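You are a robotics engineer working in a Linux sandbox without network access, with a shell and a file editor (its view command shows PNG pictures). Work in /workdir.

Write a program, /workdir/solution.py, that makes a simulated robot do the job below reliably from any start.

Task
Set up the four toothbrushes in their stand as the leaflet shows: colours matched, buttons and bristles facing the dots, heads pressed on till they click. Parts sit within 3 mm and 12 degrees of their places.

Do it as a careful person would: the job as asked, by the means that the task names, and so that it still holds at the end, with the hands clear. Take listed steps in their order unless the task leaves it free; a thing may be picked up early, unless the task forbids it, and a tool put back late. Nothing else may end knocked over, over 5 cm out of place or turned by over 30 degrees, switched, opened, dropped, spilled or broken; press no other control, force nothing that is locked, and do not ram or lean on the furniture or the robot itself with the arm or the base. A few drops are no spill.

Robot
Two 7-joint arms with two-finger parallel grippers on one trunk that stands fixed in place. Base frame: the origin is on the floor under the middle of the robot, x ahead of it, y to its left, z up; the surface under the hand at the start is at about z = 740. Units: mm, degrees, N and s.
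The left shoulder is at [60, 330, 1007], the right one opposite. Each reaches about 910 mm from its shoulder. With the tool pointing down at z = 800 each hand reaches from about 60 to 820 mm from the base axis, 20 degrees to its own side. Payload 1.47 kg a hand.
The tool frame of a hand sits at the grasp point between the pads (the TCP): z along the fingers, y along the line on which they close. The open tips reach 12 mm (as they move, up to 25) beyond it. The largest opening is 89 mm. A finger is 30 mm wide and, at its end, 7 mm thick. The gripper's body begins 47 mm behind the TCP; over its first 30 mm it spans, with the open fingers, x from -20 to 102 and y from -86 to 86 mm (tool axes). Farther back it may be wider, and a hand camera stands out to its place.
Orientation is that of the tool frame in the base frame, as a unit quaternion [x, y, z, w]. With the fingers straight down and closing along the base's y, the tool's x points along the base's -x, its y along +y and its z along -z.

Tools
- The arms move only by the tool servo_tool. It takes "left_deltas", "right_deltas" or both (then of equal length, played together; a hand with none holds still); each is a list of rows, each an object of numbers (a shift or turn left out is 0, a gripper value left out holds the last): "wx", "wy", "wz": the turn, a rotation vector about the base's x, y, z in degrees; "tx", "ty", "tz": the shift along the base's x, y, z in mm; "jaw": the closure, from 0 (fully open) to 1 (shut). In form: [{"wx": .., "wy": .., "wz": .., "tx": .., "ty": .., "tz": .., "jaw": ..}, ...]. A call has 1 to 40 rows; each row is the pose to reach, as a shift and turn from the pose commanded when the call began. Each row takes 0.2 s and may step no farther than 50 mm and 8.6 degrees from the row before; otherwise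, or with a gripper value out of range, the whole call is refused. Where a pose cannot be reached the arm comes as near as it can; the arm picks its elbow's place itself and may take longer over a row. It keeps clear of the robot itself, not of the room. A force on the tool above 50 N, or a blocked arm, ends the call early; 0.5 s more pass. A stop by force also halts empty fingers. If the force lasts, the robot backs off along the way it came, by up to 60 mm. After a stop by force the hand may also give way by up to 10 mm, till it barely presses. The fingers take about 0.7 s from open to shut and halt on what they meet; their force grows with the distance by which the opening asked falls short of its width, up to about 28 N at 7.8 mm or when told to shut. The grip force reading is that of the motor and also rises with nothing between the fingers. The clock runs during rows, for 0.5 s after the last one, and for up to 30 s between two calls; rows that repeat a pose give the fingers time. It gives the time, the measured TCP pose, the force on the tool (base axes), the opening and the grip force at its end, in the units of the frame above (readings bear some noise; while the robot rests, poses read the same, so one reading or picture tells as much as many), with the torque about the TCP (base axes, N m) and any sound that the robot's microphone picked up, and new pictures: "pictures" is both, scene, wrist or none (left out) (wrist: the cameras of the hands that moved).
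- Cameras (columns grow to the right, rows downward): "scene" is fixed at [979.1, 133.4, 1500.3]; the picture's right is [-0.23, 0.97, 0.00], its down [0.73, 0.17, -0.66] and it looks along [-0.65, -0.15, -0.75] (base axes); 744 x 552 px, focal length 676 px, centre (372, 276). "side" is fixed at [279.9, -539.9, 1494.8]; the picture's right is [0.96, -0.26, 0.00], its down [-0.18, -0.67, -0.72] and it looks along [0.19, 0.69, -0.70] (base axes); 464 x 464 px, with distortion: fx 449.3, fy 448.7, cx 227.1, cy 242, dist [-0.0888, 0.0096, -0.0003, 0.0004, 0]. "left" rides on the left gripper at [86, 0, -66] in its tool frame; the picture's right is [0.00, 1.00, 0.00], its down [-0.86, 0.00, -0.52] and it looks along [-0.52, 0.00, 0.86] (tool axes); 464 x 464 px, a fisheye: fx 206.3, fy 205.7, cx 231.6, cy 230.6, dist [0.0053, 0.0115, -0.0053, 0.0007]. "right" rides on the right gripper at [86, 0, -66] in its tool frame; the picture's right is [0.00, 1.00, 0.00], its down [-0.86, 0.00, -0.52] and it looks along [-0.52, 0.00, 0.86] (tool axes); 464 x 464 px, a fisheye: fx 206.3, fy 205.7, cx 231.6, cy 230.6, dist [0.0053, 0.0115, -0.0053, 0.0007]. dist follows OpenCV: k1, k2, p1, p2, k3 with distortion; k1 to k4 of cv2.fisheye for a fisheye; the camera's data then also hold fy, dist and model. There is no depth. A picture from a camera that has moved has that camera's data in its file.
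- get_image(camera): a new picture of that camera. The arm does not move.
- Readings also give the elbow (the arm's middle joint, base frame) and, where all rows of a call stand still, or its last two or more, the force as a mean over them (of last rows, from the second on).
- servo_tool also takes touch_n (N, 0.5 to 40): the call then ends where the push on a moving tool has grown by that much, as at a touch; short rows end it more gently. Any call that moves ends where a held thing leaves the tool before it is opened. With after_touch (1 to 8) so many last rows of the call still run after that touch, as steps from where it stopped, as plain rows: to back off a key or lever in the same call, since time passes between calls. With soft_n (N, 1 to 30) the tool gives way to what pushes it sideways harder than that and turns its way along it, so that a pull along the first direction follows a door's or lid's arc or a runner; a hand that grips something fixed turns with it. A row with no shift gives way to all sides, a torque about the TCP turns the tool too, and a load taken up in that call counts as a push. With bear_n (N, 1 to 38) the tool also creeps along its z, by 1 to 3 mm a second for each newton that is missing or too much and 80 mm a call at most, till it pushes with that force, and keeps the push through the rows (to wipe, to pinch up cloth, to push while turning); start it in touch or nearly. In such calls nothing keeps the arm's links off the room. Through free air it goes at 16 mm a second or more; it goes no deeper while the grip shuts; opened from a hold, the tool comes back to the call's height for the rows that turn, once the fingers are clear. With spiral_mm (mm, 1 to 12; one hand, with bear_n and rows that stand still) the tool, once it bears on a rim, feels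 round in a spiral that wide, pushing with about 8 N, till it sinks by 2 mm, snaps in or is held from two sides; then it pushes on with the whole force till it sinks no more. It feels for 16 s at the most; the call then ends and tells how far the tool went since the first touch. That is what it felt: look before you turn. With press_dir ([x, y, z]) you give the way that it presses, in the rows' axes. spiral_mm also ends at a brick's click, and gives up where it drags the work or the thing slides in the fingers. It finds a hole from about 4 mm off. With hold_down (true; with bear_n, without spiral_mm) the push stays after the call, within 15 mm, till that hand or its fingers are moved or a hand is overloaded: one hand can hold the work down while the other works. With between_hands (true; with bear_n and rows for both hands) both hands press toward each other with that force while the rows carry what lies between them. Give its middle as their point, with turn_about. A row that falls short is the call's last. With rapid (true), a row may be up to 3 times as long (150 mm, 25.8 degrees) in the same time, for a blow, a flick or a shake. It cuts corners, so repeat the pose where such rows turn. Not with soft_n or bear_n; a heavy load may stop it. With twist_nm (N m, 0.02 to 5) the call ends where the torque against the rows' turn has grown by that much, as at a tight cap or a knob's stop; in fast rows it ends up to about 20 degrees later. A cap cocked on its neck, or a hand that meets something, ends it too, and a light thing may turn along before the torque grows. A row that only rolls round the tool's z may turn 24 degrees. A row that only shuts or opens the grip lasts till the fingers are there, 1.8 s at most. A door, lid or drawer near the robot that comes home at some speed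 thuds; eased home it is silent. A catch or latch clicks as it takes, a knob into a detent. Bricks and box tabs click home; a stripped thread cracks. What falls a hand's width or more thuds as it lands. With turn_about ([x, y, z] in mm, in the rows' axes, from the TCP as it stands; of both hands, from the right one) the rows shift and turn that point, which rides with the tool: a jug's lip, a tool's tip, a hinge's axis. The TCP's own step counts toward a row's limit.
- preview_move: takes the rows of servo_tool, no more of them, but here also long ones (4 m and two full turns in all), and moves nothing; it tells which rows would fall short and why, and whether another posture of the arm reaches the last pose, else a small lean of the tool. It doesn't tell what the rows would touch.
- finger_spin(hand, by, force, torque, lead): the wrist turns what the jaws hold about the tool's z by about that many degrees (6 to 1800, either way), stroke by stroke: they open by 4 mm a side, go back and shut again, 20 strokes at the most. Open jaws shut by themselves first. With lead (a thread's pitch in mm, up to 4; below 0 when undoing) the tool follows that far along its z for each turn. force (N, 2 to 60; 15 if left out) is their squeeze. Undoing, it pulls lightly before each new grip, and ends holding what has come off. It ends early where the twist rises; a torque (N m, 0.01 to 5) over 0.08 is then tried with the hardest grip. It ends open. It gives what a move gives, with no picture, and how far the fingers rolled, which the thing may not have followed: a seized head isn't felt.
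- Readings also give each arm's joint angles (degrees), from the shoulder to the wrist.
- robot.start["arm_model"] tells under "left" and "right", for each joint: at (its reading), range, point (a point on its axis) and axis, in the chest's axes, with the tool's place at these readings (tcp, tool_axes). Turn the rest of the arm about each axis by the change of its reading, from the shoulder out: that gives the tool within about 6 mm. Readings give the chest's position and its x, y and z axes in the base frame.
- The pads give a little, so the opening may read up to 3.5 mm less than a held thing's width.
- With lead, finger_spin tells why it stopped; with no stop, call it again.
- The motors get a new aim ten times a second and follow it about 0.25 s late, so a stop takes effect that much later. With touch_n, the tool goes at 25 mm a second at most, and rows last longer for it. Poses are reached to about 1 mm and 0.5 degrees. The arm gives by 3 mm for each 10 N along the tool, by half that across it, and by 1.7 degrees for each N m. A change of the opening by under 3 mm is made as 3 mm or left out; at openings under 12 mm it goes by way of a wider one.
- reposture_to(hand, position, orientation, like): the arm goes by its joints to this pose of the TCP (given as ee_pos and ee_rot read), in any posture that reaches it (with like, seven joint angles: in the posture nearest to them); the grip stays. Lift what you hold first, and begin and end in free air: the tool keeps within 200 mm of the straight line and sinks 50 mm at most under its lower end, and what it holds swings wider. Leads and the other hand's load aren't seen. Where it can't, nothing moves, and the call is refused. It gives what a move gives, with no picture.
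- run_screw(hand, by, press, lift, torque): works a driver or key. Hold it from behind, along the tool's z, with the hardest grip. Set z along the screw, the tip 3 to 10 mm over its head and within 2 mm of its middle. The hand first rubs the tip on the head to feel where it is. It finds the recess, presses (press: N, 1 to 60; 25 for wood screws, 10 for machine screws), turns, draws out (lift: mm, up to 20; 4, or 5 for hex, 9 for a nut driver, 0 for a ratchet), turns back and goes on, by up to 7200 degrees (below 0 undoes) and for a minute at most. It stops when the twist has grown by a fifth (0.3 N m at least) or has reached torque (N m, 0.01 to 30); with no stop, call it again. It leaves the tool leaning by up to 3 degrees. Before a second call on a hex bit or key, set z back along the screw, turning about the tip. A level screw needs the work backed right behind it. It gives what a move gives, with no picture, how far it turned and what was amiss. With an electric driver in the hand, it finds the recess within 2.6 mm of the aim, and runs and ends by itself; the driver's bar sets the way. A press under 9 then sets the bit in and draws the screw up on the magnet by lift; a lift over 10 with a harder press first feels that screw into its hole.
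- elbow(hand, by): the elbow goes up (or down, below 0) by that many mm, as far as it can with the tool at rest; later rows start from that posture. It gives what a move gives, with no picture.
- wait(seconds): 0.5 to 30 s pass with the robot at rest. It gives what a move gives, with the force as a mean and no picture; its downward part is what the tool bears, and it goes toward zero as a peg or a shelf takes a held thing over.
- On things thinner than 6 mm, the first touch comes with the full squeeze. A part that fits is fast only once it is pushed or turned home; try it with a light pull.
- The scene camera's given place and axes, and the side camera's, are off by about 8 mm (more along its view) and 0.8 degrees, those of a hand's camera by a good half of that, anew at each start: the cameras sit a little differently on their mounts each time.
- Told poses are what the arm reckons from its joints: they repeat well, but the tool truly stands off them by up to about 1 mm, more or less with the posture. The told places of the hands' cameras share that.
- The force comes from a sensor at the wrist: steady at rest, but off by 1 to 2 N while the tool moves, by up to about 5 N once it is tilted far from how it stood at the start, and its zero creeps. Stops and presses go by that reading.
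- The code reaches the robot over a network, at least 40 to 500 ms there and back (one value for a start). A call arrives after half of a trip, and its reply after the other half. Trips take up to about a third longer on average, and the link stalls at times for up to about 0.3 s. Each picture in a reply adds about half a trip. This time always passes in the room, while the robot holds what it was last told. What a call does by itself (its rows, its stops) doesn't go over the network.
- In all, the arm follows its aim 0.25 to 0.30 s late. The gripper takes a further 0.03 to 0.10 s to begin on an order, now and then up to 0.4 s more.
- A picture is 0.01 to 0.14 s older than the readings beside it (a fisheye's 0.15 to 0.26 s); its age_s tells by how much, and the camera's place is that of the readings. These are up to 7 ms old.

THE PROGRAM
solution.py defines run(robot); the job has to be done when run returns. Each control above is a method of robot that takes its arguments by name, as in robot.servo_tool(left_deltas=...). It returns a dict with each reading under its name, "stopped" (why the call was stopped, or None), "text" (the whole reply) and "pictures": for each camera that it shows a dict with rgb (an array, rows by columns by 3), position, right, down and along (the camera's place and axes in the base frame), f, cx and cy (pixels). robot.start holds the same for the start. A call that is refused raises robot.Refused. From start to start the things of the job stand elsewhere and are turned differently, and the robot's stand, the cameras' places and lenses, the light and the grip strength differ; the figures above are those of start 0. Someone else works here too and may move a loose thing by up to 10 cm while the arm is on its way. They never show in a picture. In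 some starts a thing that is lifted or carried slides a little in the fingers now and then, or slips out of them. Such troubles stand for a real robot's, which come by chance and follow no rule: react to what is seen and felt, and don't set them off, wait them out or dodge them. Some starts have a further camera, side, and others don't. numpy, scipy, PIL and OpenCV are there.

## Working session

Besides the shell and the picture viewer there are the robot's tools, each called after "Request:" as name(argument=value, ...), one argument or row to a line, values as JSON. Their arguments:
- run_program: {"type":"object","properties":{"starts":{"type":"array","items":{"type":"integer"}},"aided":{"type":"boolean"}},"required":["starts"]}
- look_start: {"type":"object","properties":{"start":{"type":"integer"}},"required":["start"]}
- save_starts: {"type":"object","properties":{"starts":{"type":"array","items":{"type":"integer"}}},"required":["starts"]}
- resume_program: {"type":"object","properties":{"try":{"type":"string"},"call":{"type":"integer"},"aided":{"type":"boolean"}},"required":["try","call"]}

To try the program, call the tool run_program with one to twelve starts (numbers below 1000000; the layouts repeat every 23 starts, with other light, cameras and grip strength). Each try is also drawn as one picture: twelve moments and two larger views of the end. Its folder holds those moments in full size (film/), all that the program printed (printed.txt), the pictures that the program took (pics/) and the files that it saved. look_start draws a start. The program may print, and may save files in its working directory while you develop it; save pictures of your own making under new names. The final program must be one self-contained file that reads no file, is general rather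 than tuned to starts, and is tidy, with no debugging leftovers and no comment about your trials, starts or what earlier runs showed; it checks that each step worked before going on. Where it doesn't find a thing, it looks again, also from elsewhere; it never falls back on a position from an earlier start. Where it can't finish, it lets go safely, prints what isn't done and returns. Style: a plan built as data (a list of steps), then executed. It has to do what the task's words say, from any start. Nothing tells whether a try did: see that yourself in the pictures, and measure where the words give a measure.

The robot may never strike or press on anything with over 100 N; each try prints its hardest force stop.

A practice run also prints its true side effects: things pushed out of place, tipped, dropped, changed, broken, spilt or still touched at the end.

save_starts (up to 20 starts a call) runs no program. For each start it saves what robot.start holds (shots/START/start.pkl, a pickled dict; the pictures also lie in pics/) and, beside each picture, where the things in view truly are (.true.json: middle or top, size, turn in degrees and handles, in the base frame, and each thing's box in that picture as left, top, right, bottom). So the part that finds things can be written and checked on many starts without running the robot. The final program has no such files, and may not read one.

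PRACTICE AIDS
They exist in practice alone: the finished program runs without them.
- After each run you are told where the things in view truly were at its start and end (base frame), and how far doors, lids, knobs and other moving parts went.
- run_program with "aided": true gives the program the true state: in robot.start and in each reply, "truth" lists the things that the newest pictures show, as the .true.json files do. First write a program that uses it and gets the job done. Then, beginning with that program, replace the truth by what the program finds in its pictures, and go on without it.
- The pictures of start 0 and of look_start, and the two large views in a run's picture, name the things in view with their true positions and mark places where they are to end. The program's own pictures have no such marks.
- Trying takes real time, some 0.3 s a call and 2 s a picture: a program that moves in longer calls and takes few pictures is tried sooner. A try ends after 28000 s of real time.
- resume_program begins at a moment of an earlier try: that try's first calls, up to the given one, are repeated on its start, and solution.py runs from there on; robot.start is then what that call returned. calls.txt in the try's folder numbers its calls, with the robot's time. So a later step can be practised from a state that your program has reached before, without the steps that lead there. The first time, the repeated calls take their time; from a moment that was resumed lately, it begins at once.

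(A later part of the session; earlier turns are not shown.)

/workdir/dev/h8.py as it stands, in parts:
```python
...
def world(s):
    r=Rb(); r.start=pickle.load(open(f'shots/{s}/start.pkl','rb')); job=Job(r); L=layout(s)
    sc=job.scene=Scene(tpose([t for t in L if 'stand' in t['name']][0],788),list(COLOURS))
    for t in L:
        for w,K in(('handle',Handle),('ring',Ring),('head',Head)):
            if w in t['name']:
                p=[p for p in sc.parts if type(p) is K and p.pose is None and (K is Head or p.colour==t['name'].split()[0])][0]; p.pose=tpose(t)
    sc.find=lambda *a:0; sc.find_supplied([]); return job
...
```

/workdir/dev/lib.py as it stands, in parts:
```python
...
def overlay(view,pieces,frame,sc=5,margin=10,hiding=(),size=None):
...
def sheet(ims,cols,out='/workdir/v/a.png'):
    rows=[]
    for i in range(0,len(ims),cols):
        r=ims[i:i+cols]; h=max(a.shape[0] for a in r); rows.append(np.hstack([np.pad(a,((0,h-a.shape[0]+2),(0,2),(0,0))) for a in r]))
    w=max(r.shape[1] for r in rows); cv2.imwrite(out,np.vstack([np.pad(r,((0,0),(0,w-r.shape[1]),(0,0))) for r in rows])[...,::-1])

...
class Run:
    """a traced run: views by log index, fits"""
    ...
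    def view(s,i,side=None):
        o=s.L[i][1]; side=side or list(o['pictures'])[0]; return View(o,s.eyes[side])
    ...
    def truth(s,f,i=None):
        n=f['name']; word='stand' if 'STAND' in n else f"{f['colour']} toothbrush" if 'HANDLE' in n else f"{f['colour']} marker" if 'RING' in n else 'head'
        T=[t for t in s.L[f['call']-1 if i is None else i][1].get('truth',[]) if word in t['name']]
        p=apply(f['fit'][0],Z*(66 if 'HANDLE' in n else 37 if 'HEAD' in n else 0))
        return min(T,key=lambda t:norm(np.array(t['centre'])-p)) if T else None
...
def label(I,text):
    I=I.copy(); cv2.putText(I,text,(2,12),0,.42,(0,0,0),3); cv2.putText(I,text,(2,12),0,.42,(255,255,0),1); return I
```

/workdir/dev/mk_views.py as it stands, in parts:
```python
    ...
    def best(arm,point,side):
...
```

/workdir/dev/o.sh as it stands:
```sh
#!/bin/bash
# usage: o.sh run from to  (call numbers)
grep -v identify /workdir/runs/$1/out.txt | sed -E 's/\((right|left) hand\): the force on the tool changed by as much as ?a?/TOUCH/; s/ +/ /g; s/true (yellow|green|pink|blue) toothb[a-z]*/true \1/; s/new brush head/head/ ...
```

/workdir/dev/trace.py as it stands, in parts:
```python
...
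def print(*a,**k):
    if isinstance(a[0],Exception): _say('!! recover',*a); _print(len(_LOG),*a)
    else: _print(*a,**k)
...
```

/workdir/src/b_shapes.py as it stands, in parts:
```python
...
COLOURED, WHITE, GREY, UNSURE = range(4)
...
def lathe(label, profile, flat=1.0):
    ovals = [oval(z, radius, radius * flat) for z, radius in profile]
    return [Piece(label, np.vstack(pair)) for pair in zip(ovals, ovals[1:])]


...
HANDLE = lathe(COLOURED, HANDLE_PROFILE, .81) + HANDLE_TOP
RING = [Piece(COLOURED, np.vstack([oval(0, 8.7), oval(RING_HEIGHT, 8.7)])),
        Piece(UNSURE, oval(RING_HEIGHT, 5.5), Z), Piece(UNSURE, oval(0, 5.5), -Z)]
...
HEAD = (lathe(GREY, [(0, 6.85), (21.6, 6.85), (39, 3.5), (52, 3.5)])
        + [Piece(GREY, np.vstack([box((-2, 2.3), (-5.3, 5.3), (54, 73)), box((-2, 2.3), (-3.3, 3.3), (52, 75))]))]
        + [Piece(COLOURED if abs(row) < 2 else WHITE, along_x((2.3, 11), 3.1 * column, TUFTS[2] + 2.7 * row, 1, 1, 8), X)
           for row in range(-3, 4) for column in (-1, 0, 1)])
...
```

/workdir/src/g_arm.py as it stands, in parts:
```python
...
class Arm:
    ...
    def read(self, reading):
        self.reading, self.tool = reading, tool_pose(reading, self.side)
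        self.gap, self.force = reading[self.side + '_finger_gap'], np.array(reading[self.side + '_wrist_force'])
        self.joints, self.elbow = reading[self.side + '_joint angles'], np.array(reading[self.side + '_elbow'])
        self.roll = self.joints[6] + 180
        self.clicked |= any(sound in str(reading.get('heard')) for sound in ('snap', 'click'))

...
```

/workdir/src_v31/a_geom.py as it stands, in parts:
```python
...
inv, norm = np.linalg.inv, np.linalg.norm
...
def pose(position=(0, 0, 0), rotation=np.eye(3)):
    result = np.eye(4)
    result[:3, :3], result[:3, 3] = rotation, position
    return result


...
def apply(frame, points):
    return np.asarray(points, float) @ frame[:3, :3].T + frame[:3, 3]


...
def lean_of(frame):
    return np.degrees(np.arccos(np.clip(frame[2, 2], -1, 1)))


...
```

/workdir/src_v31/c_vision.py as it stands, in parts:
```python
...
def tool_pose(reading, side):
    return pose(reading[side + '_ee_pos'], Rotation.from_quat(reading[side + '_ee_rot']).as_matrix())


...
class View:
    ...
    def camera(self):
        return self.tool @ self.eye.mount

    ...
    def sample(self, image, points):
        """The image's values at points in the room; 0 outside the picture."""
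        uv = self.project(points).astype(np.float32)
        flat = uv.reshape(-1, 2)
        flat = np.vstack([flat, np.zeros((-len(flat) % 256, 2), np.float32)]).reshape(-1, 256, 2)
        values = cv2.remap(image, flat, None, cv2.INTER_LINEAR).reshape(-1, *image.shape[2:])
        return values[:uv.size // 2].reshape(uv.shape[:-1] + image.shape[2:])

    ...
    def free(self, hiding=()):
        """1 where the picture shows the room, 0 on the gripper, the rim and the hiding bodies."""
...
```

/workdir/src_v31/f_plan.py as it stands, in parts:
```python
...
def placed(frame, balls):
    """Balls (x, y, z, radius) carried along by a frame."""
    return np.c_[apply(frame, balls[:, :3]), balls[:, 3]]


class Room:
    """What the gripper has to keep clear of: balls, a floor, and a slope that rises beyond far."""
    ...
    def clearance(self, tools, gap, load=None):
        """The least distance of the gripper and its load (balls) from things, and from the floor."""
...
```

```bash
cd /workdir && cat > dev/cat2.py <<'EOF'
# perception after falls: for the first few searches of each fall, all identify fits vs truth
exec(open('/workdir/dev/lib.py').read())
import re
from itertools import groupby
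for run in sys.argv[1:]:
    R=Run(os.path.basename(run)); seen={}
    F=[f for f in R.fits if f['who']=='identify' and f['call']>17 and tuple(f['stages'])==(1.5,1,.5,0,0,0)]
    for call,g in groupby(F,key=lambda f:f['call']):
        g=list(g); P=dict(HANDLE=Handle,RING=Ring,HEAD=Head)[g[0]['name']]
        ok=[f for f in g if f['fit'][2]>P.least_match and f['fit'][3]>.45]
        if not ok: continue
        f=max(ok,key=lambda f:f['fit'][2]+f['fit'][3]); t=R.truth(f)
        if not t: continue
        c=apply(f['fit'][0],(Z*dict(HANDLE=66,RING=4,HEAD=37.5)[f['name']]+2*X*(f['name']=='HEAD')))
        key=(t['name'],tuple(np.round(np.array(t['centre'])/8)))
        e=c-t['centre']; bad=norm(e)>4 or abs(min(lean_of(f['fit'][0]),180-lean_of(f['fit'][0]))-min(t['tilt'],180-t['tilt']))>6
        seen.setdefault(key,[t,[]])[1].append('%d:%s'%(call,'[%.0f %.0f %.0f l%.0f m%.1f]'%(*e,lean_of(f['fit'][0]),f['fit'][2]) if bad else 'ok'))
    for t,v in seen.values():
        if any('ok' not in x for x in v): print(R.name[-2:],t['name'][:12],np.array(t['centre']),t['tilt'],len(v),'n',sum('ok' in x for x in v),'ok;',' '.join([x for x in v if 'ok' not in x][:2]))
EOF
python3 dev/cat2.py runs/021_*; python3 - <<'EOF'
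exec(open('/workdir/dev/lib.py').read())
for s in (46,49,54):
    R=Run('021_start%d'%s)
    for w in('leaflet','board'):
        print([t for _,o in R.L for t in o.get('truth') or [] if w in t['name']][:1])
EOF
```

```text
46 yellow tooth [527. 260. 763.] 90 5 n 2 ok; 72:[-2 1 -3 l97 m0.8] 75:[0 3 -6 l94 m0.8]
46 green marker [ 546. -129.  764.] 0 6 n 1 ok; 234:[248 85 -15 l90 m0.5] 243:[247 86 -15 l90 m0.6]
47 pink toothbr [666.  49. 788.] 69 7 n 0 ok; 73:[5 3 -14 l74 m0.7] 76:[23 23 -22 l111 m0.8]
47 new brush he [560.   2. 789.] 0 1 n 0 ok; 227:[149 54 -28 l89 m0.3]
47 new brush he [ 514. -180.  755.] 96 1 n 0 ok; 250:[-0 -2 -6 l93 m0.4]
48 green marker [626. -90. 792.] 0 7 n 0 ok; 116:[254 78 -32 l90 m0.5] 125:[272 84 -44 l90 m0.5]
48 yellow marke [ 591. -152.  760.] 32 4 n 0 ok; 183:[1 -4 -5 l0 m0.7] 186:[-2 -1 -0 l90 m0.8]
48 new brush he [519. -93. 779.] 126 1 n 0 ok; 280:[3 6 -19 l87 m0.8]
49 pink toothbr [743. 239. 754.] 90 7 n 4 ok; 62:[1 2 -4 l90 m0.9] 68:[1 2 -4 l90 m0.9]
51 green toothb [531. 113. 766.] 90 7 n 6 ok; 66:[2 2 -11 l96 m0.9]
51 yellow tooth [501. 129. 777.] 111 7 n 0 ok; 96:[2 3 -6 l113 m0.9] 99:[21 -18 -8 l78 m0.8]
51 new brush he [495.  94. 790.] 8 14 n 5 ok; 158:[-3 -1 -2 l0 m0.4] 209:[-3 -2 -2 l0 m0.5]
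52 new brush he [523. 280. 755.] 105 11 n 10 ok; 274:[2 -1 0 l98 m0.6]
53 yellow tooth [630.  62. 818.] 0 1 n 0 ok; 29:[1 0 -5 l0 m0.8]
53 new brush he [651. -17. 790.] 22 1 n 0 ok; 250:[8 6 -1 l0 m0.7]
54 green toothb [774. -38. 751.] 90 7 n 5 ok; 47:[-7 -0 11 l82 m0.9] 50:[-2 2 6 l92 m0.9]
54 pink marker  [ 660. -125.  756.] 0 7 n 3 ok; 150:[-3 2 5 l90 m0.7] 153:[4 -2 -7 l90 m0.8]
55 green toothb [492.  39. 792.] 104 7 n 0 ok; 78:[29 7 -13 l98 m0.6] 81:[7 9 -27 l86 m0.6]
57 yellow tooth [439. 104. 763.] 90 7 n 6 ok; 21:[17 23 -1 l93 m0.9]
[{'name': 'toothbrush leaflet', 'centre': [763.0, -25.0, 873.0], 'size': [420.0, 193.0, 265.0], 'yaw': -90.0, 'tilt': 0, 'foot_top_z': [740.0, 1005.0]}]
[{'name': 'grey work board', 'centre': [480.0, 24.0, 753.0], 'size': [500.0, 280.0, 26.0], 'yaw': -93.0, 'tilt': 0, 'foot_top_z': [740.0, 766.0]}]
[{'name': 'toothbrush leaflet', 'centre': [855.0, 125.0, 873.0], 'size': [420.0, 193.0, 265.0], 'yaw': -86.0, 'tilt': 0, 'foot_top_z': [740.0, 1005.0]}]
[{'name': 'grey work board', 'centre': [565.0, 70.0, 753.0], 'size': [500.0, 280.0, 26.0], 'yaw': -93.0, 'tilt': 0, 'foot_top_z': [740.0, 766.0]}]
[{'name': 'toothbrush leaflet', 'centre': [905.0, 5.0, 873.0], 'size': [420.0, 193.0, 265.0], 'yaw': -97.0, 'tilt': 0, 'foot_top_z': [740.0, 1005.0]}]
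[{'name': 'grey work board', 'centre': [592.0, -22.0, 753.0], 'size': [500.0, 280.0, 26.0], 'yaw': -85.0, 'tilt': 0, 'foot_top_z': [740.0, 766.0]}]
```

```bash
cd /workdir && bash dev/o.sh 021_start51 158 163 | cut -c1-170; echo; bash dev/o.sh 021_start57 249 256 | cut -c1-170; echo; bash dev/o.sh 021_start56 281 285 | cut -c1-170; cat dev/pic.py; python3 dev/pic.py 021_start51 2 1 161 163; cp v/a.png v/b1.png; python3 dev/pic.py 021_start57 2 1 254 27; python3 -c "
import cv2,numpy as np
cv2.imwrite('v/a.png',np.hstack([cv2.imread('v/b1.png'),cv2.imread('v/a.png')]))"
```

```text
158 l t640 travel/look_at [441.8 85.8 951.5 0.0 -0.2 102.0] F[0.0 0.1 -0.2] g88.7/0 
== take teal head slot 0
159 l t655 travel/look_from [458.8 84.7 874.9 0.1 0.0 15.1] F[0.2 0.0 -0.5] g49.6/0 
 measure HEAD [493.5 93.3 750.7] yaw-163 lean0.0 d[0.6 0.3 -0.2][0.0 0.0 6.1] m0.43 s0.84 true head [495 94] yaw-167 tilt8 z[751 828]
 front True
160 l t661 travel/close_on [485.5 92.2 866.7 0.0 0.2 171.9] F[-0.2 0.6 -0.1] g34.8/0 
161 l t664 travel/close_on [494.5 94.0 865.0 0.2 -0.1 -133.3] F[0.1 0.2 -0.4] g34.8/0 
 measure HEAD [493.9 93.0 750.6] yaw-163 lean0.0 d[-0.9 -0.6 -0.1][0.0 0.0 0.0] m0.58 s0.43 true head [495 94] yaw-167 tilt8 z[751 828]
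162 l t665 close_on/take [494.9 93.8 856.5 0.2 -0.1 -133.3] F[0.3 0.3 -0.4] g34.8/0 
163 l t668 close_on/take [495.1 93.8 815.4 0.2 -0.1 -133.3] F[-0.3 0.6 0.0] g34.4/0 TOUCH 
!! recover the teal head cannot be got at

249 l t823 click [605.8 -37.3 993.5 -5.2 -7.3 45.2] F[0.3 0.0 0.0] g0.0/23 
== take teal head slot 1
250 l t834 travel/close_on [504.6 -123.9 983.4 18.7 -25.5 174.0] F[0.6 -1.0 0.2] g34.7/0 
251 l t838 travel/close_on [469.6 -154.5 859.9 26.8 -31.5 -141.0] F[0.3 -0.6 0.0] g34.7/0 
 measure HEAD [484.1 -139.7 755.1] yaw145 lean87.8 d[-0.3 0.1 0.2][-0.3 1.1 -0.0] m0.82 s0.92 true head [454 -163] yaw-131 tilt91 z[750 767]
252 l t839 close_on/take [468.0 -153.3 850.4 26.9 -29.8 -139.8] F[0.1 -0.8 0.3] g34.7/0 
253 l t843 close_on/take [469.1 -153.2 780.8 26.7 -30.1 -139.8] F[-0.2 0.2 3.8] g34.7/0 
 measure HEAD [483.8 -139.9 753.5] yaw145 lean86.1 d[-0.7 0.0 0.3][-0.1 1.7 0.0] m0.88 s0.95 true head [454 -163] yaw-131 tilt91 z[750 767]
254 l t844 close_on/take [469.3 -153.4 780.6 26.7 -30.1 -139.6] F[-0.1 0.2 6.2] g34.7/0 
255 l t850 close_on/take [470.1 -155.6 781.0 26.3 -30.2 -139.7] F[3.4 -3.9 4.3] g17.3/28 
!! recover the teal head has not been caught
256 l t852 recover/run [470.1 -155.6 780.9 26.3 -30.2 -139.7] F[0.4 -0.5 0.1] g35.6/0 

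281 r t732 travel/close_on [399.8 -429.9 1059.2 0.2 0.0 -70.2] F[0.2 0.5 -0.4] g88.8/0 
282 r t733 travel/close_on [399.8 -430.0 1059.3 0.1 -0.1 -70.2] F[0.1 0.5 -0.4] g88.8/0 
283 r t739 travel/close_on [447.1 -62.1 856.1 -12.8 -44.4 170.8] F[-0.1 -0.1 -0.1] g34.8/0 
 measure HEAD [478.6 -70.5 759.6] yaw173 lean95.0 d[-0.3 0.0 -0.1][-0.1 -0.3 0.0] m0.00 s0.94 true head [441 -63] yaw167 tilt96 z[741 769]
284 r t740 close_on/take [449.3 -62.6 848.2 -13.8 -44.9 169.7] F[0.0 -0.2 -0.4] g34.8/0 
285 r t744 close_on/take [447.8 -61.4 782.7 -13.7 -44.9 169.9] F[-0.6 -0.7 1.1] g34.4/0 TOUCH 
!! recover the teal head cannot be got at
# pic.py run cols scale call...  : montage of raw pictures by call number
exec(open('/workdir/dev/lib.py').read())
R=Run(sys.argv[1]); cols=int(sys.argv[2]); sc=float(sys.argv[3]); ims=[]
for c in map(int,sys.argv[4:]):
    o=R.L[c-1][1]
    for s,p in o['pictures'].items(): ims.append(label(cv2.resize(p['rgb'],None,fx=sc,fy=sc,interpolation=cv2.INTER_CUBIC if sc>1 else cv2.INTER_AREA),f'{c}{s[0]}'))
sheet(ims,cols)
```

View /workdir/v/a.png

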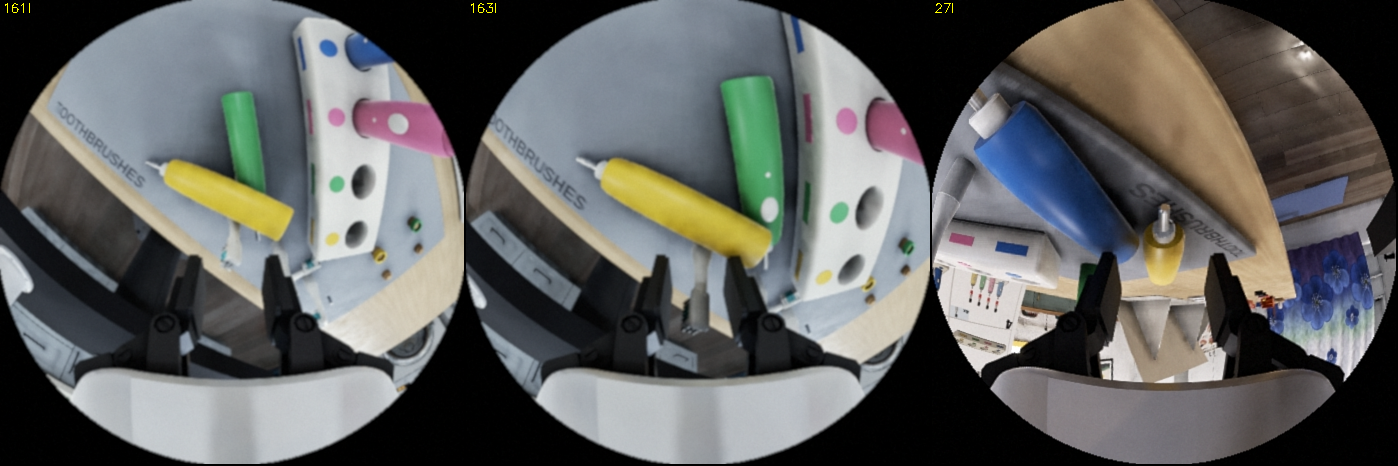

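```bash
cd /workdir
cat > dev/pegs.py <<'EOF'
exec(open('/workdir/dev/lib.py').read())
R=Run('016_start36'); ims=[]
for word,after in(('marker',120),('head',230)):
  for t in [t for t in R.st['truth'] if word in t['name']][:2]:
    p=np.array([*t['centre'][:2],758.]); best=None
    if word=='head': p[:2]-=2*np.array([np.cos(np.radians(t['yaw']-90)),np.sin(np.radians(t['yaw']-90))])
    for i,(w,o) in enumerate(R.L):
        if i<after or not o.get('pictures') or any(norm(np.array(q['centre'][:2])-p[:2])<8 for q in o.get('truth',[])): continue
        v=R.view(i); d=norm(v.camera[:3,3]-p)
        if v.sample(v.free(),p[None])[0]>.9 and(best is None or d<best[0]): best=(d,v)
    if best: ims.append(label(overlay(best[1],lathe(GREY,[(0,5),(14,5)]),pose((p[0],p[1],752)),sc=8,margin=12),'%s %.0f'%(word,best[0])))
sheet(ims,4)
EOF
python3 dev/pegs.py; python3 - <<'EOF'
exec(open('/workdir/dev/h8.py').read().split("def vp")[0])
R=Run('021_start57'); job=world(11); sc=job.scene
T=tool_pose(R.L[26][1],'left'); p=[p for p in sc.parts if str(p)=='blue handle'][0]; b=placed(p.pose,p.balls)
print(apply(inv(T),b[-4:,:3]), Room(b,752,900).clearance(np.array([T,pose(Z*-20)@T]),50), R.L[26][1]['stopped'])
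EOF
```

```text
[[-57.56 -33.8  -11.36]
 [-65.44 -33.8  -22.93]
 [-72.76 -33.8  -33.67]
 [-77.83 -33.81 -41.11]] (array([2.21, 2.21]), array([23.06,  3.06])) stopped in row 8 (left hand): the force on the tool changed by as much as was asked; the commanded pose now lies on the row's line, as far along as the tool got
```

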